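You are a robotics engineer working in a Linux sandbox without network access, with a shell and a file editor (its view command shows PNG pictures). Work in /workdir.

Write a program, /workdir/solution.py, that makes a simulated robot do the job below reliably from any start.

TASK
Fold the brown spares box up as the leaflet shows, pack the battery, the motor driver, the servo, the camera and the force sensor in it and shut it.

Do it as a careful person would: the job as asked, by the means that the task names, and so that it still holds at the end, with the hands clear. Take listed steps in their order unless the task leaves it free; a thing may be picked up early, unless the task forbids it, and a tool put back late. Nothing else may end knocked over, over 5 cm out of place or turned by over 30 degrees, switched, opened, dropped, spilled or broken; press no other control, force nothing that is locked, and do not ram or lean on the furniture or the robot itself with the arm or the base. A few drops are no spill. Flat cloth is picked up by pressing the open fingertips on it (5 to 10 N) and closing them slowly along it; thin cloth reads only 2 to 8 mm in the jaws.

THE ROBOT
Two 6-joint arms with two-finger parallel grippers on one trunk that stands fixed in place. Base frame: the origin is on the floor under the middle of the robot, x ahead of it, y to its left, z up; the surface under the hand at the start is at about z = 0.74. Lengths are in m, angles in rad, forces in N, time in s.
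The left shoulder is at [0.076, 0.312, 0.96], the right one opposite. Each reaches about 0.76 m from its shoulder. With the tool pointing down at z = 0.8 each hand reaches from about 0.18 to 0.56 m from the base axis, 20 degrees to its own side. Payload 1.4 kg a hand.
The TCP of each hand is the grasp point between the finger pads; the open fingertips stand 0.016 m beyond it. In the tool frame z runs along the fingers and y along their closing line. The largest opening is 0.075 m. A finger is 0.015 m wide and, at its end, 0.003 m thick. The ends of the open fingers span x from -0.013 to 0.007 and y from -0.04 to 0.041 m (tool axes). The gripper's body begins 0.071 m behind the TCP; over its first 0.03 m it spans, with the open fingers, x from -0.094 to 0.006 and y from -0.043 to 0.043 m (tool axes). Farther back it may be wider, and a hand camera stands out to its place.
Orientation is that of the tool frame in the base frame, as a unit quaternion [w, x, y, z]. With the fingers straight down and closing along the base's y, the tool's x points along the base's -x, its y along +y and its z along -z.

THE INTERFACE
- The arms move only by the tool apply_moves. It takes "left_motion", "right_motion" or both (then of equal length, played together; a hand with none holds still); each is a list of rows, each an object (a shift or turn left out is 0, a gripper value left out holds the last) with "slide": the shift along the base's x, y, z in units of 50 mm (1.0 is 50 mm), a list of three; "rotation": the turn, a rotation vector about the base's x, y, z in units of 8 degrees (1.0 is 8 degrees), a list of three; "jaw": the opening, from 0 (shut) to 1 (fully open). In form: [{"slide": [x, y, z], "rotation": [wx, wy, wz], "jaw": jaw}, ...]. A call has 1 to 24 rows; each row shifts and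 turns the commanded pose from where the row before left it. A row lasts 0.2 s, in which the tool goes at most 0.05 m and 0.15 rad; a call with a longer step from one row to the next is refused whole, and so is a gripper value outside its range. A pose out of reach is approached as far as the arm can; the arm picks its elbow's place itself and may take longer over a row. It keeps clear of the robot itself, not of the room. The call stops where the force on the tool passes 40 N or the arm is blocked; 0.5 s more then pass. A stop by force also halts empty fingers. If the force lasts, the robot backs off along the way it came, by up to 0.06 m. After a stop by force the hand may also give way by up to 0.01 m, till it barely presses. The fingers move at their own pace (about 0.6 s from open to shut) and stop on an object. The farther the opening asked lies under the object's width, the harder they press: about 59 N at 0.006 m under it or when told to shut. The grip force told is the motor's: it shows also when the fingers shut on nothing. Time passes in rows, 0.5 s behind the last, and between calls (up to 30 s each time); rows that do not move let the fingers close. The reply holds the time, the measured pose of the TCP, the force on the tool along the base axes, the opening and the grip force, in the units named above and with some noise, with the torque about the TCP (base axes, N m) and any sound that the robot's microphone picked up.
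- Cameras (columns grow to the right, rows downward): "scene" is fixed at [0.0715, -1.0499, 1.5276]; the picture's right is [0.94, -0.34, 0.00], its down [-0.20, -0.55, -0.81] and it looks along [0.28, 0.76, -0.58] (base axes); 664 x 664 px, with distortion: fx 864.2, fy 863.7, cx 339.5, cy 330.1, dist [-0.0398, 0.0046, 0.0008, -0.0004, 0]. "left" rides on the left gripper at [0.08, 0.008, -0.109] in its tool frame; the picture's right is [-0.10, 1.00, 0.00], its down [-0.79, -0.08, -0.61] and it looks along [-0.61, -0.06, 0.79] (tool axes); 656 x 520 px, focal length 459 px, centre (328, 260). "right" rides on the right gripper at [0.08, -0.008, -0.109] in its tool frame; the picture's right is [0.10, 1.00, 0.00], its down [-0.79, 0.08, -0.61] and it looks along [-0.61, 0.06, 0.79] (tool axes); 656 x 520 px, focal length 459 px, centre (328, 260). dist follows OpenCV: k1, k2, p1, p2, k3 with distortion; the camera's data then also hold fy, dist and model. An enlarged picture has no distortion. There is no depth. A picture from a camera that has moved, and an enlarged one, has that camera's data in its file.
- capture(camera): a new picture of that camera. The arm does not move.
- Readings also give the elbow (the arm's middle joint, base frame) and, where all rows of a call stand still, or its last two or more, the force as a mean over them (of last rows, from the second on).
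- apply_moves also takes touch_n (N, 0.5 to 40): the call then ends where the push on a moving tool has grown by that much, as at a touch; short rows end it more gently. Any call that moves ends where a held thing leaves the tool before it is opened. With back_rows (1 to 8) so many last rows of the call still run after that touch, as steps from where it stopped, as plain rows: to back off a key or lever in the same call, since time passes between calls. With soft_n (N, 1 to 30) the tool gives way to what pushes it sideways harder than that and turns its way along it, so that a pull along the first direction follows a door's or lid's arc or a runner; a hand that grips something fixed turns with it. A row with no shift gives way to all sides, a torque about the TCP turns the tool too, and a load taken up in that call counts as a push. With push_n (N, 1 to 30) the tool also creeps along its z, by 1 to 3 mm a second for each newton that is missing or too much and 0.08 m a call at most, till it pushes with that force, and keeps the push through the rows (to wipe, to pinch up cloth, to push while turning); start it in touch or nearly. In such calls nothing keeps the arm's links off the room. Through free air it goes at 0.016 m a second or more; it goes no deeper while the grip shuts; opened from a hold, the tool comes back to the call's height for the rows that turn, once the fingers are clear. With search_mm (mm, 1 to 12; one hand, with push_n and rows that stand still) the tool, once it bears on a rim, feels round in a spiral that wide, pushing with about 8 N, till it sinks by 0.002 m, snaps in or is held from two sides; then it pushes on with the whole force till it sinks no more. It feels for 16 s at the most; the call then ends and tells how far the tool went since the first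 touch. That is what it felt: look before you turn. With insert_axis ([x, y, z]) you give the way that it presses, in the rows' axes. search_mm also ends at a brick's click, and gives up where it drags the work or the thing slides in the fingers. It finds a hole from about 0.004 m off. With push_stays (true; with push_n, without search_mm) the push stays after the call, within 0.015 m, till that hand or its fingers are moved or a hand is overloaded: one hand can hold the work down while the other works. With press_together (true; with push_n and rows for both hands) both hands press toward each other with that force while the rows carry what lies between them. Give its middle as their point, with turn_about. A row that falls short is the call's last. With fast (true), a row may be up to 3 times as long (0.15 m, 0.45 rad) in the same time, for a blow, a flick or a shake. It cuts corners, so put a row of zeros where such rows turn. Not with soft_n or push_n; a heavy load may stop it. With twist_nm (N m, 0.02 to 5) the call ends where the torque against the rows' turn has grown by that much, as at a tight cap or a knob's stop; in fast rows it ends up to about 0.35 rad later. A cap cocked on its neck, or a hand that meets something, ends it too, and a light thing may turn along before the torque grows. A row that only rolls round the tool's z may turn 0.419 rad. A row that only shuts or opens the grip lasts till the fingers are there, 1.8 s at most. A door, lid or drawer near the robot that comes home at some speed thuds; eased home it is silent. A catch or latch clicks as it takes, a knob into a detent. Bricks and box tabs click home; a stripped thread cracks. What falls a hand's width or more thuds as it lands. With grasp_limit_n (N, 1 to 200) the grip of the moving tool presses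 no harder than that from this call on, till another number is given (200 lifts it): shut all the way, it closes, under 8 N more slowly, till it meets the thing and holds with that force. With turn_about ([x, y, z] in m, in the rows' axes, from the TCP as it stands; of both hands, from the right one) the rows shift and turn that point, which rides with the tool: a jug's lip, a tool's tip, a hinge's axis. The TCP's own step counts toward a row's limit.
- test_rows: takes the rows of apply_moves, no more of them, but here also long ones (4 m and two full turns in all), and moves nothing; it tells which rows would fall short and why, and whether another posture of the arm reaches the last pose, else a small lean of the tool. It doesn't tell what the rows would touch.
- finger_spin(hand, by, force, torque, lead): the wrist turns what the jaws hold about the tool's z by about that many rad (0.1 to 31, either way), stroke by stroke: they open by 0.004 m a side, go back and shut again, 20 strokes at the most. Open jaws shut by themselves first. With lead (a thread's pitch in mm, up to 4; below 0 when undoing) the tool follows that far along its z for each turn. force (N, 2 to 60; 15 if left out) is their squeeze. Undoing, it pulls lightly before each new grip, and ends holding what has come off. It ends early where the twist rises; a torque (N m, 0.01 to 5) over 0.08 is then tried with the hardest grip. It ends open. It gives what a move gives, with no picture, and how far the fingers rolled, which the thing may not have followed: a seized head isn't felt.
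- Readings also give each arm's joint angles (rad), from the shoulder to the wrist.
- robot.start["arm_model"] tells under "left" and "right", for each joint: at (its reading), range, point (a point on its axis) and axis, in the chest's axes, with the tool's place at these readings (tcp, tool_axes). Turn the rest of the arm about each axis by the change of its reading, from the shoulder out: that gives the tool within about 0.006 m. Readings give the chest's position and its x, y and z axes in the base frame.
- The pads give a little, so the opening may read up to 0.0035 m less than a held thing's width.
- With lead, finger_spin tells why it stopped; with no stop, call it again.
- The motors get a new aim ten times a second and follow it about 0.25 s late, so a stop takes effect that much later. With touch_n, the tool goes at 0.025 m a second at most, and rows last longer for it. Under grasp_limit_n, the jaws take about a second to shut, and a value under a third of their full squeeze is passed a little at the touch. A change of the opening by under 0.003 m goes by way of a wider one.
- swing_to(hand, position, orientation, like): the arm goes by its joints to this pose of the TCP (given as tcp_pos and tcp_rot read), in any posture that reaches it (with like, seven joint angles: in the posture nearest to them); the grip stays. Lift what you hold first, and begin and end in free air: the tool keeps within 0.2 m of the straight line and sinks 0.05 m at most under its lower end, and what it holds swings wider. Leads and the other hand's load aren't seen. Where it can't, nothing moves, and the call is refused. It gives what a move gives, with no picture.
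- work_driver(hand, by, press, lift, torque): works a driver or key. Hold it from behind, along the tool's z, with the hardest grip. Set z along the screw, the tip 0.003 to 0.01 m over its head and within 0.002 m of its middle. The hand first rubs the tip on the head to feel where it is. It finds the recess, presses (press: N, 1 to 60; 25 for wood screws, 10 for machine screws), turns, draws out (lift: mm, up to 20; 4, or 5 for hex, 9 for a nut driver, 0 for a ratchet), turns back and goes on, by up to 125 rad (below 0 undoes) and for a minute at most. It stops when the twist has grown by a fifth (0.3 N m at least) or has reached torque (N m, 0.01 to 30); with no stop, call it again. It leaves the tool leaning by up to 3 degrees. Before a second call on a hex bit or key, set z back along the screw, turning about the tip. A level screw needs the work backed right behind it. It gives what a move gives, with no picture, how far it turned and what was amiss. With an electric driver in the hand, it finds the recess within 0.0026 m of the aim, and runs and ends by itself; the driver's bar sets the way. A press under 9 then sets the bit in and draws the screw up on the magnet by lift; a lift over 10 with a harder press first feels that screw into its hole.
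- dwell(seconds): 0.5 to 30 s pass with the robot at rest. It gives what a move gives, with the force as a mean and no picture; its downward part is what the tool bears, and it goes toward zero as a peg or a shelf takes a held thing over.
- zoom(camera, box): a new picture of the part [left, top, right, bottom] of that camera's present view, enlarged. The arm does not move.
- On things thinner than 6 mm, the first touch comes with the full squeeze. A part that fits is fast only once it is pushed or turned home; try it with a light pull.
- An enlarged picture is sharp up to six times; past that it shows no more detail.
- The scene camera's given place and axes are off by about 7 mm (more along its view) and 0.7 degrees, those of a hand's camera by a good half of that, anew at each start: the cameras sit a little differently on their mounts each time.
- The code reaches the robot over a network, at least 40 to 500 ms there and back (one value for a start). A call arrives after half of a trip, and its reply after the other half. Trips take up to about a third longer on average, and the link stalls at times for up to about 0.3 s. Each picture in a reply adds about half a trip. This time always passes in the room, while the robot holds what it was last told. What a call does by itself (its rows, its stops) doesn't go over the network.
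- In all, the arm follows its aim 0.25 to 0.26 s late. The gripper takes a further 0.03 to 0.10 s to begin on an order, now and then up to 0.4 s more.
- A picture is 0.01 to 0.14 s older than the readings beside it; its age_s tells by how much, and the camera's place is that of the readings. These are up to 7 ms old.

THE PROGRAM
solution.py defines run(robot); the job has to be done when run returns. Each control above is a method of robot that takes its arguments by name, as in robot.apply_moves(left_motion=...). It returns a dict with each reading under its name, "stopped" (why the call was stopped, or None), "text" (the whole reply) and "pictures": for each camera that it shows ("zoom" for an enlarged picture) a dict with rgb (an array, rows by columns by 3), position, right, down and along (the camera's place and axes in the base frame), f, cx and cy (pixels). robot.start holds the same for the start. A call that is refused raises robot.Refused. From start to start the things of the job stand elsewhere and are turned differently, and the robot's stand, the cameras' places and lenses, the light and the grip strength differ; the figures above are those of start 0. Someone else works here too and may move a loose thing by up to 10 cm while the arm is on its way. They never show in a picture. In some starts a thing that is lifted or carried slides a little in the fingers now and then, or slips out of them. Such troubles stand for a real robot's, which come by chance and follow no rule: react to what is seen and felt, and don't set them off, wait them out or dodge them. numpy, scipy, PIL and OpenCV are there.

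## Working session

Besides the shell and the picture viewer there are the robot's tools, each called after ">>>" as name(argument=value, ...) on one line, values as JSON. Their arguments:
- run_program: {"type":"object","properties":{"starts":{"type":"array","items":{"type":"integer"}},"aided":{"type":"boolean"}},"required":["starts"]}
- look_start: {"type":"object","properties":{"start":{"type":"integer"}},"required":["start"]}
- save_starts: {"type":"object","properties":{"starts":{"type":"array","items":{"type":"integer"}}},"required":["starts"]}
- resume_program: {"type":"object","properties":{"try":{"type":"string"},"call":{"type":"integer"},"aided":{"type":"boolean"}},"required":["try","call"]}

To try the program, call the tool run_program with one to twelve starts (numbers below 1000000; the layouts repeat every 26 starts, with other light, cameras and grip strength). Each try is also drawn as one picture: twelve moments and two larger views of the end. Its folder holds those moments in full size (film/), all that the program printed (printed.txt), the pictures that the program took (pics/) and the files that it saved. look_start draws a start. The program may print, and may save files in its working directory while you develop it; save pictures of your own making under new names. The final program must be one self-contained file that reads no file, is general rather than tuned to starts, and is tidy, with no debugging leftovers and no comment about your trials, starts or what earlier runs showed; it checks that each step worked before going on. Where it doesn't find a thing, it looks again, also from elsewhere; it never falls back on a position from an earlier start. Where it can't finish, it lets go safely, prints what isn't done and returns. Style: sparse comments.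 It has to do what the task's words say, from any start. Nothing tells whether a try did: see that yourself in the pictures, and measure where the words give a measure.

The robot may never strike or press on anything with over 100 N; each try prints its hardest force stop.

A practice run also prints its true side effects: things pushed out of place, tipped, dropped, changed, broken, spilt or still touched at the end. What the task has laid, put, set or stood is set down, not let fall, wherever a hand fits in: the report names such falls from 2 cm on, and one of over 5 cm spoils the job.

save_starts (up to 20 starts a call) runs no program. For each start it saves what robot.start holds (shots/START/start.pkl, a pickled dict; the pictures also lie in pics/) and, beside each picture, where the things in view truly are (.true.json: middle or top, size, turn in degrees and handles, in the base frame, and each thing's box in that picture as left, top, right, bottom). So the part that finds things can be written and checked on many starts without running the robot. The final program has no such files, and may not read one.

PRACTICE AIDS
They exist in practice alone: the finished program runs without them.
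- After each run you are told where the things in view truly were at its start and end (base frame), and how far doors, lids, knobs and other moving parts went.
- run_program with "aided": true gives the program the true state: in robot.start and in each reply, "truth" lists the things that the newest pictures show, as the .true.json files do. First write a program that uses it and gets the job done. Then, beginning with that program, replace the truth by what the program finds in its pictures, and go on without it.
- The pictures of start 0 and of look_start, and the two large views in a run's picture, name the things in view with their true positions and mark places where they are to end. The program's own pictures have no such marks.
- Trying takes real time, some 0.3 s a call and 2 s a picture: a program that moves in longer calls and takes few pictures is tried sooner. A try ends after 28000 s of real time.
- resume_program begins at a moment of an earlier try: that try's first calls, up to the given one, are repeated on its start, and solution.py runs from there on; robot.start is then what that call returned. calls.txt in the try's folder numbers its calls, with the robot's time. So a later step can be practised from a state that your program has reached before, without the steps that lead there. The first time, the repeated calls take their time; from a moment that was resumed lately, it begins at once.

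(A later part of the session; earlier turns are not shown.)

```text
truly, parts that move: brown spares box left front ear turns from 90 (shut) to 0 (open) degrees: -0 at the start, -6.8 to 147.2 on the way, 89.6 at the end; brown spares box left side turns from 90 (shut) to 0 (open) degrees: 0 at the start, 0 to 137.9 on the way, 88.6 at the end; brown spares box front wall turns from 90 (shut) to 0 (open) degrees: -0 at the start, -1 to 92.7 on the way, 89.5 at the end; brown spares box wall top turns from 90 (shut) to 0 (open) degrees: -0 at the start, -2.2 to 80.7 on the way, 77.7 at the end; brown spares box inner wall turns from 90 (shut) to 0 (open) degrees: 0 at the start, -0.2 to 120.9 on the way, 101.3 at the end; brown spares box left back ear turns from 90 (shut) to 0 (open) degrees: 0 at the start, -6.8 to 172 on the way, 90.8 at the end; brown spares box back wall turns from 90 (shut) to 0 (open) degrees: -0 at the start, -0.4 to 90.5 on the way, 36.6 at the end; brown spares box right front ear turns from 90 (shut) to 0 (open) degrees: -0 at the start, -23.1 to 144.5 on the way, 89.6 at the end

start 29: the program ran to its end; ended at 896 s after 358 calls; force stops 1, the hardest at 40 N; side effects: none; picture: runs/079_start29/film.png
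truly, at the start (base frame, m): brown spares box middle [0.538, -0.122, 0.741], turned 37.0 degrees; battery middle [0.425, 0.28, 0.749], turned 21.0 degrees; brown spares box inside top [0.537, -0.12, 0.743], turned 37.0 degrees; motor driver middle [0.615, 0.308, 0.749], turned 154.0 degrees; servo middle [0.366, -0.368, 0.75], turned -116.0 degrees; camera middle [0.355, -0.26, 0.75], turned -77.0 degrees; force sensor middle [0.669, 0.179, 0.749], turned 52.0 degrees; brown spares box left back ear middle [0.38, -0.104, 0.741], turned to 0.0 degrees (shut 90.0, open 0.0); brown spares box left lid wing middle [0.321, -0.011, 0.741], turned to 0.0 degrees (shut 90.0, open 0.0); brown spares box left side middle [0.446, -0.192, 0.741], turned to 0.0 degrees (shut 90.0, open 0.0); brown spares box back wall middle [0.471, -0.033, 0.741], turned to -0.0 degrees (shut 90.0, open 0.0); brown spares box lid middle [0.408, 0.051, 0.741], turned to 0.0 degrees (shut 90.0, open 0.0); brown spares box left front ear middle [0.514, -0.281, 0.741], turned to -0.0 degrees (shut 90.0, open 0.0); brown spares box lid flap middle [0.347, 0.131, 0.741], turned to 0.0 degrees (shut 90.0, open 0.0); brown spares box right back ear middle [0.564, 0.036, 0.741], turned to 0.0 degrees (shut 90.0, open 0.0); brown spares box right lid wing middle [0.49, 0.117, 0.741], turned to 0.0 degrees (shut 90.0, open 0.0)
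truly, at the end (base frame, m): brown spares box middle [0.375, 0.058, 0.741], turned -5.0 degrees; brown spares box inside top [0.375, 0.06, 0.743], turned -5.0 degrees; servo middle [0.366, -0.368, 0.75], turned -116.0 degrees; camera middle [0.355, -0.26, 0.75], turned -77.0 degrees; brown spares box left lid wing middle [0.289, 0.286, 0.742], turned to 0.3 degrees (shut 90.0, open 0.0); brown spares box lid flap middle [0.402, 0.375, 0.742], turned to 0.1 degrees (shut 90.0, open 0.0); brown spares box lid middle [0.393, 0.274, 0.741], turned to -0.0 degrees (shut 90.0, open 0.0); brown spares box left back ear middle [0.31, 0.147, 0.772], turned to 91.1 degrees (shut 90.0, open 0.0); brown spares box back wall middle [0.384, 0.169, 0.741], turned to 0.0 degrees (shut 90.0, open 0.0); brown spares box right lid wing middle [0.499, 0.268, 0.742], turned to 0.3 degrees (shut 90.0, open 0.0); brown spares box right back ear middle [0.453, 0.134, 0.772], turned to 92.7 degrees (shut 90.0, open 0.0); brown spares box inner wall middle [0.365, -0.054, 0.808], turned to 52.0 degrees (shut 90.0, open 0.0); brown spares box wall top middle [0.365, -0.059, 0.782], turned to 2.6 degrees (shut 90.0, open 0.0); brown spares box left side middle [0.277, 0.067, 0.765], turned to 72.9 degrees (shut 90.0, open 0.0); brown spares box front wall middle [0.366, -0.043, 0.761], turned to 52.1 degrees (shut 90.0, open 0.0); brown spares box left front ear middle [0.297, -0.023, 0.773], turned to 80.6 degrees (shut 90.0, open 0.0)
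truly, parts that move: brown spares box left back ear turns from 90 (shut) to 0 (open) degrees: 0 at the start, -3.8 to 172 on the way, 91.1 at the end; brown spares box left lid wing turns from 90 (shut) to 0 (open) degrees: 0 at the start, 0 to 0.5 on the way, 0.3 at the end; brown spares box left side turns from 90 (shut) to 0 (open) degrees: 0 at the start, 0 to 136.4 on the way, 72.9 at the end; brown spares box back wall turns from 90 (shut) to 0 (open) degrees: -0 at the start, -0.6 to 0.4 on the way, 0 at the end; brown spares box lid turns from 90 (shut) to 0 (open) degrees: 0 at the start, -0.3 to 0.1 on the way, -0 at the end; brown spares box left front ear turns from 90 (shut) to 0 (open) degrees: -0 at the start, -3.9 to 146.6 on the way, 80.6 at the end; brown spares box lid flap turns from 90 (shut) to 0 (open) degrees: 0 at the start, 0 to 0.2 on the way, 0.1 at the end; brown spares box right back ear turns from 90 (shut) to 0 (open) degrees: 0 at the start, -19.9 to 172 on the way, 92.7 at the end

start 31: the program ran to its end; ended at 706 s after 308 calls; force stops 0; side effects: none; picture: runs/079_start31/film.png
truly, at the start (base frame, m): brown spares box middle [0.417, 0.04, 0.741], turned -167.0 degrees; battery middle [0.638, 0.213, 0.749], turned -47.0 degrees; brown spares box inside top [0.417, 0.038, 0.743], turned -167.0 degrees; motor driver middle [0.53, 0.43, 0.749], turned 95.0 degrees; servo middle [0.284, -0.336, 0.75], turned 121.0 degrees; camera middle [0.278, -0.207, 0.75], turned 38.0 degrees; force sensor middle [0.37, 0.374, 0.749], turned -64.0 degrees; brown spares box right back ear middle [0.328, -0.093, 0.741], turned to 0.0 degrees (shut 90.0, open 0.0); brown spares box inner wall middle [0.38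, 0.201, 0.741], turned to 0.0 degrees (shut 90.0, open 0.0); brown spares box wall top middle [0.386, 0.175, 0.741], turned to -0.0 degrees (shut 90.0, open 0.0); brown spares box front wall middle [0.392, 0.148, 0.741], turned to -0.0 degrees (shut 90.0, open 0.0); brown spares box right front ear middle [0.279, 0.124, 0.741], turned to -0.0 degrees (shut 90.0, open 0.0); brown spares box right lid wing middle [0.362, -0.197, 0.741], turned to 0.0 degrees (shut 90.0, open 0.0); brown spares box right side middle [0.304, 0.014, 0.741], turned to 0.0 degrees (shut 90.0, open 0.0); brown spares box back wall middle [0.441, -0.068, 0.741], turned to -0.0 degrees (shut 90.0, open 0.0); brown spares box lid middle [0.465, -0.171, 0.741], turned to 0.0 degrees (shut 90.0, open 0.0)
truly, at the end (base frame, m): brown spares box middle [0.367, 0.01, 0.741], turned -172.0 degrees; brown spares box inside top [0.367, 0.009, 0.743], turned -172.0 degrees; servo middle [0.284, -0.336, 0.75], turned 121.0 degrees; camera middle [0.505, -0.33, 0.75], turned 0.0 degrees; force sensor middle [0.37, 0.374, 0.749], turned -64.0 degrees; brown spares box lid flap middle [0.411, -0.304, 0.742], turned to 0.3 degrees (shut 90.0, open 0.0); brown spares box right lid wing middle [0.293, -0.222, 0.742], turned to 0.4 degrees (shut 90.0, open 0.0); brown spares box lid middle [0.397, -0.204, 0.741], turned to 0.0 degrees (shut 90.0, open 0.0); brown spares box inner wall middle [0.351, 0.121, 0.808], turned to 52.2 degrees (shut 90.0, open 0.0); brown spares box wall top middle [0.351, 0.127, 0.783], turned to 4.1 degrees (shut 90.0, open 0.0); brown spares box front wall middle [0.353, 0.111, 0.761], turned to 52.5 degrees (shut 90.0, open 0.0); brown spares box right front ear middle [0.285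, 0.087, 0.773], turned to 81.7 degrees (shut 90.0, open 0.0); brown spares box left front ear middle [0.424, 0.108, 0.772], turned to 79.4 degrees (shut 90.0, open 0.0); brown spares box right back ear middle [0.307, -0.082, 0.772], turned to 90.8 degrees (shut 90.0, open 0.0); brown spares box left lid wing middle [0.502, -0.192, 0.742], turned to 0.5 degrees (shut 90.0, open 0.0); brown spares box back wall middle [0.382, -0.099, 0.741], turned to -0.0 degrees (shut 90.0, open 0.0)
truly, parts that move: brown spares box right back ear turns from 90 (shut) to 0 (open) degrees: 0 at the start, -12.1 to 172 on the way, 90.8 at the end; brown spares box inner wall turns from 90 (shut) to 0 (open) degrees: 0 at the start, -0.1 to 109.6 on the way, 52.2 at the end; brown spares box wall top turns from 90 (shut) to 0 (open) degrees: -0 at the start, -0.7 to 17.4 on the way, 4.1 at the end; brown spares box front wall turns from 90 (shut) to 0 (open) degrees: -0 at the start, -0.1 to 92.9 on the way, 52.5 at the end; brown spares box right front ear turns from 90 (shut) to 0 (open) degrees: -0 at the start, -12.2 to 149 on the way, 81.7 at the end; brown spares box right lid wing turns from 90 (shut) to 0 (open) degrees: 0 at the start, 0 to 0.4 on the way, 0.4 at the end; brown spares box right side turns from 90 (shut) to 0 (open) degrees: 0 at the start, 0 to 140.5 on the way, 74 at the end; brown spares box back wall turns from 90 (shut) to 0 (open) degrees: -0 at the start, -0.2 to 0.5 on the way, -0 at the end

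start 33: the program ran to its end; ended at 1230 s after 531 calls; force stops 1, the hardest at 44 N; side effects: none; picture: runs/079_start33/film.png
truly, at the start (base frame, m): brown spares box middle [0.429, -0.003, 0.741], turned 4.0 degrees; battery middle [0.605, 0.455, 0.749], turned 95.0 degrees; brown spares box inside top [0.428, -0.001, 0.743], turned 4.0 degrees; motor driver middle [0.534, 0.351, 0.749], turned -92.0 degrees; servo middle [0.293, -0.195, 0.75], turned -96.0 degrees; camera middle [0.519, -0.249, 0.75], turned -110.0 degrees; force sensor middle [0.336, 0.433, 0.749], turned -4.0 degrees; brown spares box left side middle [0.313, -0.011, 0.741], turned to 0.0 degrees (shut 90.0, open 0.0); brown spares box left front ear middle [0.321, -0.123, 0.741], turned to -0.0 degrees (shut 90.0, open 0.0); brown spares box front wall middle [0.436, -0.114, 0.741], turned to -0.0 degrees (shut 90.0, open 0.0); brown spares box wall top middle [0.437, -0.141, 0.741], turned to -0.0 degrees (shut 90.0, open 0.0); brown spares box inner wall middle [0.439, -0.168, 0.741], turned to 0.0 degrees (shut 90.0, open 0.0); brown spares box left back ear middle [0.306, 0.099, 0.741], turned to 0.0 degrees (shut 90.0, open 0.0); brown spares box back wall middle [0.421, 0.107, 0.741], turned to -0.0 degrees (shut 90.0, open 0.0); brown spares box right side middle [0.544, 0.004, 0.741], turned to 0.0 degrees (shut 90.0, open 0.0); brown spares box right front ear middle [0.551, -0.108, 0.741], turned to -0.0 degrees (shut 90.0, open 0.0)
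truly, at the end (base frame, m): brown spares box middle [0.411, 0.009, 0.741], turned -13.0 degrees; brown spares box left back ear middle [0.366, 0.105, 0.766], turned to 89.5 degrees (shut 90.0, open 0.0); brown spares box back wall middle [0.43, 0.094, 0.766], turned to 88.8 degrees (shut 90.0, open 0.0); brown spares box wall top middle [0.392, -0.072, 0.79], turned to 77.0 degrees (shut 90.0, open 0.0); brown spares box front wall middle [0.391, -0.075, 0.766], turned to 89.6 degrees (shut 90.0, open 0.0); brown spares box inner wall middle [0.393, -0.068, 0.767], turned to 101.9 degrees (shut 90.0, open 0.0); brown spares box lid flap middle [0.394, -0.065, 0.768], turned to 88.3 degrees (shut 90.0, open 0.0); brown spares box left lid wing middle [0.326, 0.032, 0.77], turned to 87.7 degrees (shut 90.0, open 0.0); brown spares box left side middle [0.321, 0.03, 0.766], turned to 89.2 degrees (shut 90.0, open 0.0); brown spares box lid middle [0.412, 0.015, 0.789], turned to 91.6 degrees (shut 90.0, open 0.0)
truly, parts that move: brown spares box left side turns from 90 (shut) to 0 (open) degrees: 0 at the start, 0 to 137.3 on the way, 89.2 at the end; brown spares box left front ear turns from 90 (shut) to 0 (open) degrees: -0 at the start, -5.6 to 146.5 on the way, 89.6 at the end; brown spares box front wall turns from 90 (shut) to 0 (open) degrees: -0 at the start, -0.2 to 93.9 on the way, 89.6 at the end; brown spares box wall top turns from 90 (shut) to 0 (open) degrees: -0 at the start, -1.2 to 82.1 on the way, 77 at the end; brown spares box inner wall turns from 90 (shut) to 0 (open) degrees: 0 at the start, -0.1 to 121.3 on the way, 101.9 at the end; brown spares box left back ear turns from 90 (shut) to 0 (open) degrees: 0 at the start, -5.6 to 172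 on the way, 89.5 at the end; brown spares box back wall turns from 90 (shut) to 0 (open) degrees: -0 at the start, -0.8 to 90.8 on the way, 88.8 at the end; brown spares box right side turns from 90 (shut) to 0 (open) degrees: 0 at the start, 0 to 143.6 on the way, 89.2 at the end

start 34: the program ran to its end; ended at 633 s after 289 calls; force stops 0; side effects: none; picture: runs/079_start34/film.png
truly, at the start (base frame, m): brown spares box middle [0.458, 0.011, 0.741], turned 12.0 degrees; battery middle [0.361, 0.413, 0.749], turned 129.0 degrees; brown spares box inside top [0.458, 0.013, 0.743], turned 12.0 degrees; motor driver middle [0.624, 0.203, 0.749], turned 121.0 degrees; servo middle [0.35, -0.261, 0.75], turned 132.0 degrees; camera middle [0.512, -0.279, 0.75], turned -151.0 degrees; force sensor middle [0.483, 0.374, 0.749], turned -61.0 degrees; brown spares box left front ear middle [0.368, -0.123, 0.741], turned to -0.0 degrees (shut 90.0, open 0.0); brown spares box left side middle [0.345, -0.013, 0.741], turned to 0.0 degrees (shut 90.0, open 0.0); brown spares box front wall middle [0.481, -0.097, 0.741], turned to -0.0 degrees (shut 90.0, open 0.0); brown spares box wall top middle [0.487, -0.124, 0.741], turned to -0.0 degrees (shut 90.0, open 0.0); brown spares box inner wall middle [0.492, -0.15, 0.741], turned to 0.0 degrees (shut 90.0, open 0.0); brown spares box left back ear middle [0.322, 0.095, 0.741], turned to 0.0 degrees (shut 90.0, open 0.0); brown spares box lid flap middle [0.393, 0.321, 0.741], turned to 0.0 degrees (shut 90.0, open 0.0); brown spares box back wall middle [0.435, 0.119, 0.741], turned to -0.0 degrees (shut 90.0, open 0.0); brown spares box right front ear middle [0.594, -0.075, 0.741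], turned to -0.0 degrees (shut 90.0, open 0.0)
truly, at the end (base frame, m): brown spares box middle [0.368, 0.075, 0.741], turned -8.0 degrees; brown spares box inside top [0.369, 0.077, 0.743], turned -8.0 degrees; motor driver middle [0.624, 0.203, 0.749], turned 121.0 degrees; servo middle [0.35, -0.261, 0.75], turned 132.0 degrees; camera middle [0.512, -0.279, 0.75], turned -151.0 degrees; force sensor middle [0.519, 0.404, 0.749], turned 28.0 degrees; brown spares box left lid wing middle [0.293, 0.307, 0.742], turned to 0.1 degrees (shut 90.0, open 0.0); brown spares box lid flap middle [0.411, 0.389, 0.742], turned to 0.1 degrees (shut 90.0, open 0.0); brown spares box lid middle [0.397, 0.289, 0.741], turned to -0.0 degrees (shut 90.0, open 0.0); brown spares box left back ear middle [0.308, 0.168, 0.772], turned to 89.4 degrees (shut 90.0, open 0.0); brown spares box back wall middle [0.383, 0.185, 0.741], turned to 0.0 degrees (shut 90.0, open 0.0); brown spares box right lid wing middle [0.503, 0.278, 0.742], turned to 0.1 degrees (shut 90.0, open 0.0); brown spares box right back ear middle [0.451, 0.147, 0.772], turned to 90.6 degrees (shut 90.0, open 0.0); brown spares box left side middle [0.271, 0.088, 0.765], turned to 73.5 degrees (shut 90.0, open 0.0); brown spares box inner wall middle [0.353, -0.037, 0.806], turned to 55.6 degrees (shut 90.0, open 0.0); socket middle [0.54, -0.671, 0.974], turned -92.0 degrees
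truly, parts that move: brown spares box left front ear turns from 90 (shut) to 0 (open) degrees: -0 at the start, -13.4 to 149.2 on the way, 80.5 at the end; brown spares box left side turns from 90 (shut) to 0 (open) degrees: 0 at the start, 0 to 141 on the way, 73.5 at the end; brown spares box front wall turns from 90 (shut) to 0 (open) degrees: -0 at the start, -0.9 to 89.7 on the way, 50.6 at the end; brown spares box wall top turns from 90 (shut) to 0 (open) degrees: -0 at the start, -1.4 to 15.7 on the way, 2.6 at the end; brown spares box inner wall turns from 90 (shut) to 0 (open) degrees: 0 at the start, 0 to 121.4 on the way, 55.6 at the end; brown spares box left back ear turns from 90 (shut) to 0 (open) degrees: 0 at the start, -13.4 to 172 on the way, 89.4 at the end; brown spares box lid flap turns from 90 (shut) to 0 (open) degrees: 0 at the start, 0 to 0.1 on the way, 0.1 at the end; brown spares box back wall turns from 90 (shut) to 0 (open) degrees: -0 at the start, -0.5 to 0.3 on the way, 0 at the end

start 36: the program ran to its end; ended at 533 s after 214 calls; force stops 3, the hardest at 40 N; side effects: none; picture: runs/079_start36/film.png
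truly, at the start (base frame, m): brown spares box middle [0.488, -0.067, 0.741], turned -10.0 degrees; battery middle [0.377, 0.33, 0.749], turned 14.0 degrees; brown spares box inside top [0.488, -0.066, 0.743], turned -10.0 degrees; motor driver middle [0.647, 0.394, 0.749], turned -5.0 degrees; servo middle [0.356, -0.32, 0.75], turned -7.0 degrees; camera middle [0.499, -0.323, 0.75], turned -155.0 degrees; force sensor middle [0.727, 0.31, 0.749], turned 101.0 degrees; brown spares box left front ear middle [0.355, -0.159, 0.741], turned to -0.0 degrees (shut 90.0, open 0.0); brown spares box left side middle [0.374, -0.048, 0.741], turned to 0.0 degrees (shut 90.0, open 0.0); brown spares box front wall middle [0.47, -0.177, 0.741], turned to -0.0 degrees (shut 90.0, open 0.0); brown spares box wall top middle [0.465, -0.204, 0.741], turned to -0.0 degrees (shut 90.0, open 0.0); brown spares box inner wall middle [0.46, -0.23, 0.741], turned to 0.0 degrees (shut 90.0, open 0.0); brown spares box left back ear middle [0.393, 0.061, 0.741], turned to 0.0 degrees (shut 90.0, open 0.0); brown spares box back wall middle [0.507, 0.042, 0.741], turned to -0.0 degrees (shut 90.0, open 0.0); brown spares box right front ear middle [0.583, -0.198, 0.741], turned to -0.0 degrees (shut 90.0, open 0.0); brown spares box right side middle [0.602, -0.087, 0.741], turned to 0.0 degrees (shut 90.0, open 0.0)
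truly, at the end (base frame, m): brown spares box middle [0.362, 0.02, 0.741], turned -3.0 degrees; battery middle [0.387, 0.457, 0.749], turned 0.0 degrees; brown spares box inside top [0.362, 0.022, 0.743], turned -3.0 degrees; motor driver middle [0.647, 0.394, 0.749], turned -5.0 degrees; servo middle [0.356, -0.32, 0.75], turned -7.0 degrees; camera middle [0.499, -0.323, 0.75], turned -155.0 degrees; force sensor middle [0.727, 0.31, 0.749], turned 101.0 degrees; brown spares box lid flap middle [0.381, 0.337, 0.742], turned to 0.2 degrees (shut 90.0, open 0.0); brown spares box left lid wing middle [0.27, 0.245, 0.742], turned to 0.3 degrees (shut 90.0, open 0.0); brown spares box lid middle [0.375, 0.236, 0.742], turned to -0.0 degrees (shut 90.0, open 0.0); brown spares box inner wall middle [0.354, -0.12, 0.786], turned to 56.6 degrees (shut 90.0, open 0.0); brown spares box right lid wing middle [0.481, 0.233, 0.742], turned to 0.3 degrees (shut 90.0, open 0.0); brown spares box left back ear middle [0.296, 0.107, 0.771], turned to 90.7 degrees (shut 90.0, open 0.0); brown spares box back wall middle [0.369, 0.131, 0.742], turned to 0.0 degrees (shut 90.0, open 0.0); brown spares box front wall middle [0.356, -0.089, 0.751], turned to 22.3 degrees (shut 90.0, open 0.0); brown spares box left front ear middle [0.288, -0.061, 0.772], turned to 85.3 degrees (shut 90.0, open 0.0)
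truly, parts that move: brown spares box left front ear turns from 90 (shut) to 0 (open) degrees: -0 at the start, -6.2 to 150 on the way, 85.3 at the end; brown spares box left side turns from 90 (shut) to 0 (open) degrees: 0 at the start, 0 to 137.6 on the way, 75.9 at the end; brown spares box front wall turns from 90 (shut) to 0 (open) degrees: -0 at the start, -0.2 to 50.3 on the way, 22.3 at the end; brown spares box wall top turns from 90 (shut) to 0 (open) degrees: -0 at the start, -0.9 to 16 on the way, 4.3 at the end; brown spares box inner wall turns from 90 (shut) to 0 (open) degrees: 0 at the start, -0.1 to 112.1 on the way, 56.6 at the end; brown spares box left back ear turns from 90 (shut) to 0 (open) degrees: 0 at the start, -6.1 to 172 on the way, 90.7 at the end; brown spares box back wall turns from 90 (shut) to 0 (open) degrees: -0 at the start, -0.5 to 0.2 on the way, 0 at the end; brown spares box right front ear turns from 90 (shut) to 0 (open) degrees: -0 at the start, -21.3 to 144.9 on the way, 79.6 at the end

start 37: the program ran to its end; ended at 612 s after 286 calls; force stops 0; side effects: none; picture: runs/079_start37/film.png
truly, at the start (base frame, m): brown spares box middle [0.404, 0.109, 0.741], turned -8.0 degrees; battery middle [0.535, 0.482, 0.749], turned -136.0 degrees; brown spares box inside top [0.404, 0.111, 0.743], turned -8.0 degrees; motor driver middle [0.654, 0.443, 0.749], turned 128.0 degrees; servo middle [0.401, -0.208, 0.75], turned 82.0 degrees; camera middle [0.492, -0.148, 0.75], turned 75.0 degrees; force sensor middle [0.388, 0.479, 0.749], turned -84.0 degrees; brown spares box left front ear middle [0.274, 0.014, 0.741], turned to -0.0 degrees (shut 90.0, open 0.0); brown spares box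 wall top middle [0.384, -0.027, 0.741], turned to -0.0 degrees (shut 90.0, open 0.0); brown spares box inner wall middle [0.381, -0.054, 0.741], turned to 0.0 degrees (shut 90.0, open 0.0); brown spares box front wall middle [0.388, 0.0, 0.741], turned to -0.0 degrees (shut 90.0, open 0.0); brown spares box left side middle [0.289, 0.126, 0.741], turned to 0.0 degrees (shut 90.0, open 0.0); brown spares box left back ear middle [0.305, 0.235, 0.741], turned to 0.0 degrees (shut 90.0, open 0.0); brown spares box left lid wing middle [0.33, 0.342, 0.741], turned to 0.0 degrees (shut 90.0, open 0.0); brown spares box back wall middle [0.419, 0.219, 0.741], turned to -0.0 degrees (shut 90.0, open 0.0); brown spares box lid middle [0.434, 0.324, 0.741], turned to 0.0 degrees (shut 90.0, open 0.0)
truly, at the end (base frame, m): brown spares box middle [0.369, 0.124, 0.741], turned -7.0 degrees; battery middle [0.535, 0.482, 0.749], turned -136.0 degrees; brown spares box inside top [0.37, 0.125, 0.743], turned -7.0 degrees; motor driver middle [0.654, 0.443, 0.749], turned 128.0 degrees; servo middle [0.401, -0.208, 0.75], turned 82.0 degrees; camera middle [0.506, -0.182, 0.75], turned 60.0 degrees; force sensor middle [0.389, 0.483, 0.749], turned -84.0 degrees; brown spares box left lid wing middle [0.29, 0.354, 0.742], turned to 0.3 degrees (shut 90.0, open 0.0); brown spares box lid middle [0.394, 0.339, 0.741], turned to 0.0 degrees (shut 90.0, open 0.0); brown spares box left back ear middle [0.306, 0.215, 0.773], turned to 89.3 degrees (shut 90.0, open 0.0); brown spares box lid flap middle [0.406, 0.439, 0.742], turned to 0.7 degrees (shut 90.0, open 0.0); brown spares box back wall middle [0.382, 0.234, 0.741], turned to -0.0 degrees (shut 90.0, open 0.0); brown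 spares box right back ear middle [0.451, 0.198, 0.772], turned to 89.5 degrees (shut 90.0, open 0.0); brown spares box right lid wing middle [0.5, 0.33, 0.742], turned to 0.5 degrees (shut 90.0, open 0.0); brown spares box left side middle [0.271, 0.135, 0.764], turned to 71.8 degrees (shut 90.0, open 0.0); brown spares box right side middle [0.467, 0.112, 0.765], turned to 73.9 degrees (shut 90.0, open 0.0)
truly, parts that move: brown spares box left front ear turns from 90 (shut) to 0 (open) degrees: -0 at the start, -6 to 145.9 on the way, 78.8 at the end; brown spares box wall top turns from 90 (shut) to 0 (open) degrees: -0 at the start, -0.4 to 17 on the way, 3.1 at the end; brown spares box inner wall turns from 90 (shut) to 0 (open) degrees: 0 at the start, -0.1 to 111.1 on the way, 51.5 at the end; brown spares box front wall turns from 90 (shut) to 0 (open) degrees: -0 at the start, -0.2 to 91.5 on the way, 51.4 at the end; brown spares box left side turns from 90 (shut) to 0 (open) degrees: 0 at the start, 0 to 137.4 on the way, 71.8 at the end; brown spares box left back ear turns from 90 (shut) to 0 (open) degrees: 0 at the start, -5.9 to 172 on the way, 89.3 at the end; brown spares box left lid wing turns from 90 (shut) to 0 (open) degrees: 0 at the start, 0 to 0.3 on the way, 0.3 at the end; brown spares box back wall turns from 90 (shut) to 0 (open) degrees: -0 at the start, -0.5 to 0.3 on the way, -0 at the end

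start 38: the program ran to its end; ended at 470 s after 206 calls; force stops 0; side effects: none; picture: runs/079_start38/film.png
truly, at the start (base frame, m): brown spares box middle [0.377, 0.036, 0.741], turned 21.0 degrees; battery middle [0.303, 0.406, 0.749], turned -165.0 degrees; brown spares box inside top [0.376, 0.037, 0.743], turned 21.0 degrees; motor driver middle [0.572, 0.326, 0.749], turned 171.0 degrees; servo middle [0.243, -0.243, 0.75], turned -152.0 degrees; camera middle [0.323, -0.25, 0.75], turned -32.0 degrees; force sensor middle [0.274, 0.534, 0.749], turned 72.0 degrees; brown spares box left side middle [0.269, -0.006, 0.741], turned to 0.0 degrees (shut 90.0, open 0.0); brown spares box left front ear middle [0.309, -0.111, 0.741], turned to -0.0 degrees (shut 90.0, open 0.0); brown spares box lid middle [0.299, 0.238, 0.741], turned to 0.0 degrees (shut 90.0, open 0.0); brown spares box lid flap middle [0.263, 0.332, 0.741], turned to 0.0 degrees (shut 90.0, open 0.0); brown spares box left back ear middle [0.23, 0.097, 0.741], turned to 0.0 degrees (shut 90.0, open 0.0); brown spares box front wall middle [0.417, -0.068, 0.741], turned to -0.0 degrees (shut 90.0, open 0.0); brown spares box right lid wing middle [0.397, 0.278, 0.741], turned to 0.0 degrees (shut 90.0, open 0.0); brown spares box left lid wing middle [0.2, 0.203, 0.741], turned to 0.0 degrees (shut 90.0, open 0.0); brown spares box wall top middle [0.426, -0.093, 0.741], turned to -0.0 degrees (shut 90.0, open 0.0)
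truly, at the end (base frame, m): brown spares box middle [0.368, 0.042, 0.742], turned 4.0 degrees; battery middle [0.362, 0.472, 0.749], turned -180.0 degrees; brown spares box inside top [0.368, 0.044, 0.743], turned 4.0 degrees; motor driver middle [0.572, 0.326, 0.749], turned 171.0 degrees; servo middle [0.243, -0.243, 0.75], turned -152.0 degrees; camera middle [0.323, -0.25, 0.75], turned -32.0 degrees; force sensor middle [0.274, 0.534, 0.749], turned 72.0 degrees; brown spares box lid flap middle [0.345, 0.358, 0.742], turned to 0.1 degrees (shut 90.0, open 0.0); brown spares box lid middle [0.352, 0.258, 0.741], turned to 0.0 degrees (shut 90.0, open 0.0); brown spares box left lid wing middle [0.247, 0.253, 0.742], turned to 0.2 degrees (shut 90.0, open 0.0); brown spares box right lid wing middle [0.458, 0.268, 0.742], turned to 0.2 degrees (shut 90.0, open 0.0); brown spares box back wall middle [0.36, 0.152, 0.742], turned to -0.0 degrees (shut 90.0, open 0.0); brown spares box left back ear middle [0.291, 0.118, 0.771], turned to 93.9 degrees (shut 90.0, open 0.0); brown spares box right back ear middle [0.434, 0.13, 0.772], turned to 90.1 degrees (shut 90.0, open 0.0); brown spares box inner wall middle [0.378, -0.098, 0.785], turned to 57.1 degrees (shut 90.0, open 0.0); brown spares box left side middle [0.271, 0.035, 0.765], turned to 76.4 degrees (shut 90.0, open 0.0)
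truly, parts that move: brown spares box left side turns from 90 (shut) to 0 (open) degrees: 0 at the start, 0 to 139.2 on the way, 76.4 at the end; brown spares box left front ear turns from 90 (shut) to 0 (open) degrees: -0 at the start, -9.8 to 148.2 on the way, 80.1 at the end; brown spares box lid turns from 90 (shut) to 0 (open) degrees: 0 at the start, -0.2 to 0.1 on the way, 0 at the end; brown spares box lid flap turns from 90 (shut) to 0 (open) degrees: 0 at the start, 0 to 0.1 on the way, 0.1 at the end; brown spares box left back ear turns from 90 (shut) to 0 (open) degrees: 0 at the start, -9.7 to 172 on the way, 93.9 at the end; brown spares box front wall turns from 90 (shut) to 0 (open) degrees: -0 at the start, -0.5 to 48.1 on the way, 21 at the end; brown spares box right lid wing turns from 90 (shut) to 0 (open) degrees: 0 at the start, 0 to 0.3 on the way, 0.2 at the end; brown spares box left lid wing turns from 90 (shut) to 0 (open) degrees: 0 at the start, 0 to 0.2 on the way, 0.2 at the end
```

```bash
cd /workdir; for s in 26 27 28 29 31 33 34 36 37 38; do echo "== $s"; grep -a -n "STOPPED\|REACH\|^Stopped\|^The box" runs/079_start$s/log.txt | sed 's/stopped in //; s/the force on the tool//' | cut -c1-75 | tr '\n' '|'; echo; done
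```

```text
== 26
245:STOPPED the jaws catch the inner wall's edge|263:STOPPED the box has moved|294:Stopped, as the box's base is not to be seen. Not done: fold the tray, |
== 27
272:REACH the hands cannot both reach the blank|309:STOPPED the jaws catch the inner wall's edge|572:STOPPED an arm fell short|837:STOPPED the box has moved|849:STOPPED the box has moved|
== 28
304:STOPPED the jaws catch the inner wall's edge|335:STOPPED the jaws catch the inner wall's edge|434:STOPPED row 2 (left hand):  passed its limit at 40 N (the readings are |639:STOPPED the box has moved|700:Stopped, as the force sensor is out of reach. Not done: pack the parts,|
== 29
281:STOPPED the jaws catch the inner wall's edge|326:STOPPED the jaws catch the inner wall's edge|393:STOPPED the jaws catch the inner wall's edge|434:STOPPED the jaws catch the inner wall's edge|476:STOPPED the jaws catch the inner wall's edge|480:Stopped, as the inner wall's tabs would not go home. Not done: fold the|
== 31
218:STOPPED the jaws catch the inner wall's edge|262:STOPPED the jaws catch the inner wall's edge|276:STOPPED the box has moved|316:STOPPED the jaws catch the inner wall's edge|350:STOPPED the jaws catch the inner wall's edge|386:STOPPED the jaws catch the inner wall's edge|390:Stopped, as the inner wall's tabs would not go home. Not done: fold the|
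== 33
217:STOPPED the jaws catch the inner wall's edge|484:STOPPED the box has moved|561:STOPPED row 6 (left hand):  passed its limit at 44 N (the readings are |586:STOPPED the lid would not come down|604:STOPPED the box has moved|638:STOPPED the flap sits on the front wall|704:The box is folded, packed and shut.|
== 34
233:STOPPED the jaws catch the inner wall's edge|264:STOPPED the jaws catch the inner wall's edge|297:STOPPED the jaws catch the inner wall's edge|339:STOPPED the jaws catch the inner wall's edge|372:STOPPED the jaws catch the inner wall's edge|376:Stopped, as the inner wall's tabs would not go home. Not done: fold the|
== 36
44:STOPPED row 2 (right hand):  passed its limit at 40 N (the readings are |178:REACH the hands cannot both reach the blank|187:REACH the hands cannot both reach the blank|297:Stopped, as the box's inner wall is not to be seen. Not done: fold the |
== 37
20:STOPPED row 4 (right hand): the held thing left the tool; the commanded |231:STOPPED the jaws catch the inner wall's edge|257:STOPPED the box has moved|287:STOPPED the jaws catch the inner wall's edge|337:STOPPED the jaws catch the inner wall's edge|371:STOPPED the jaws catch the inner wall's edge|375:Stopped, as the inner wall's tabs would not go home. Not done: fold the|
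== 38
174:STOPPED an arm fell short|254:Stopped, as the box's inner wall is not to be seen. Not done: fold the |
```

```bash
cd /workdir && for s in 37; do n=$(grep -a -n "^Q sweep front" runs/079_start$s/log.txt | head -1 | cut -d: -f1); echo "== $s"; W=150 ./sl 079_start$s $((n)) $((n+52)); done
```

```text
== 37
Q sweep front wall right 11 -4
Q land a=0/-0/12 r-4 w74 F1,3 toe112,32 d0,1 box0
#155 t367 r -14,-120,44 d 3,0,1 F -4,-8,2 w24.2 | box 377,79,-3 wt=17 iw=72 fw=10
Q mid 95 a=10/17/72 r-4 w24 F8,2 toe46,43 d-0,1 box0
#156 t368 r -14,-105,40 d 3,4,-0 F -3,-6,2 w23.9 | box 377,80,-3 wt=16 iw=111 fw=5
Q over 128 a=5/16/111 r-4 w24 F6,2 toe26,38 d-4,-0 box-1
#157 t371 r -14,-127,36 d 0,-4,1 F 2,-0,1 w1.8 | wt=10 iw=92 fw=0
#158 t373 r -14,-103,78 d 1,-4,2 F 3,-3,-0 w1.8 | box 376,80,-3 wt=5 iw=45 fw=53
#159 t376 r -14,-101,101 d 1,-0,-2 F -4,-2,-1 w75.0 | iw=56 fw=24
  #160 fit 148/201 box 379,81,-2.5 fw=22~1(24) wt=9~6(5) iw=53~5(56) rfe=80~1(80)
#161 t380 r -67,-144,138 d 2,-1,-2 F 3,3,0 w75.0 |
  #162 fit 220/282 box 377,83,-2.1 wt=16~5(5) iw=41~5(56)
hold left 0 0.035 4 19 0
#163 t384 l 1,51,43 d -1,-0,-3 F 1,-0,-2 w74.6 |
#164 t386 l 0,42,43 d -0,1,-2 F 3,-1,-1 w0.2 |
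  #165 fit 146/165 box 378,80,-2.0 wt=16~5(5) iw=41~5(56)
#166 t389 l 0,42,3 d -2,2,-2 F 2,4,19 w0.2 |
#167 t392 r -67,-124,99 d 0,-1,-1 F 2,2,-0 w75.0 | box 376,79,-3
  #168 fit 409/510 box 378,81,-2.9 wt=18~3(5) iw=42~3(56)
#169 t396 r -66,-99,33 d -2,-0,1 F -2,-1,2 w75.0 |
#170 t397 r -66,-96,46 d 1,3,3 F -0,-1,-3 w75.0 | fw=34
#171 t398 r -66,-88,57 d 1,0,-1 F -1,-0,-4 w75.0 | fw=44
#172 t399 r -66,-79,66 d 1,-5,-6 F 3,-3,-3 w75.0 | fw=52
#173 t400 r -66,-69,76 d 1,-5,-6 F 1,-3,-2 w75.0 | lfe=85 fw=77 ls=73 rs=76 rfe=86
#174 t401 r -66,-69,76 d 1,-0,-2 F -0,-3,-4 w75.0 | lfe=88 fw=84 rfe=88
#175 t402 r -66,-78,62 d 1,1,0 F 0,-5,1 w62.3 | lfe=85 wt=2 iw=61 fw=76 rfe=86
#176 t403 r -66,-69,78 d 0,1,-0 F -0,-3,-4 w75.0 | lfe=90 iw=55 fw=87 rfe=89
#177 t404 r -66,-78,64 d 1,-0,1 F -2,-6,2 w60.0 | lfe=85 wt=1 iw=59 fw=77 rfe=86
#178 t405 r -66,-69,80 d 0,1,2 F -0,-2,-4 w74.9 | lfe=92 wt=2 iw=54 fw=88 ls=72 rs=75 rfe=89
#179 t406 r -66,-78,66 d 1,2,2 F 0,-2,3 w63.3 | lfe=86 fw=81 rfe=87
#180 t407 r -66,-69,82 d 1,2,0 F -1,-3,-6 w74.7 | lfe=93 iw=53 fw=90 rfe=91
STOPPED the jaws catch the inner wall's edge
#181 t410 l -1,41,120 d -1,1,-2 F -1,0,-3 w12.3 r -66,-69,120 d -0,1,-1 F -0,0,-1 w74.7 | box 375,102,-5 lfe=79 fw=48 rfe=81
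#182 t411 l -1,41,120 d -1,1,-1 F -0,1,-2 w12.3 |
#183 t412 r -66,-69,120 d 0,0,-0 F 0,0,-3 w74.7 |
#185 t420 l -117,-6,131 d -0,-1,-0 F -0,1,-2 w75.0 |
  #186 fit 359/430 box 374,103,-4.8 fw=39~1(48) wt=75~6(3) iw=53~7(53) rs=76~1(75) rfe=78~1(81) rbe=90~10(90) ls=72~1(72) lfe=77~1(79) lbe=89~1(90)
#187 t424 l -67,-104,90 d -0,1,1 F -4,4,-0 w75.0 |
  #188 fit 159/298 box 377,107,-4.7 fw=20~2(48) wt=77~3(3) iw=46~2(53) rs=65~1(75) rfe=76~1(81) rbe=87~10(90) ls=71~1(72) lfe=73~1(79) lbe=89~10(90)
#189 t429 l -67,-96,130 d -0,-1,-2 F 1,-1,-2 w75.0 |
  #190 fit 251/299 box 375,106,-4.5 fw=36~1(48) wt=62~1(3) iw=53~2(53)
```

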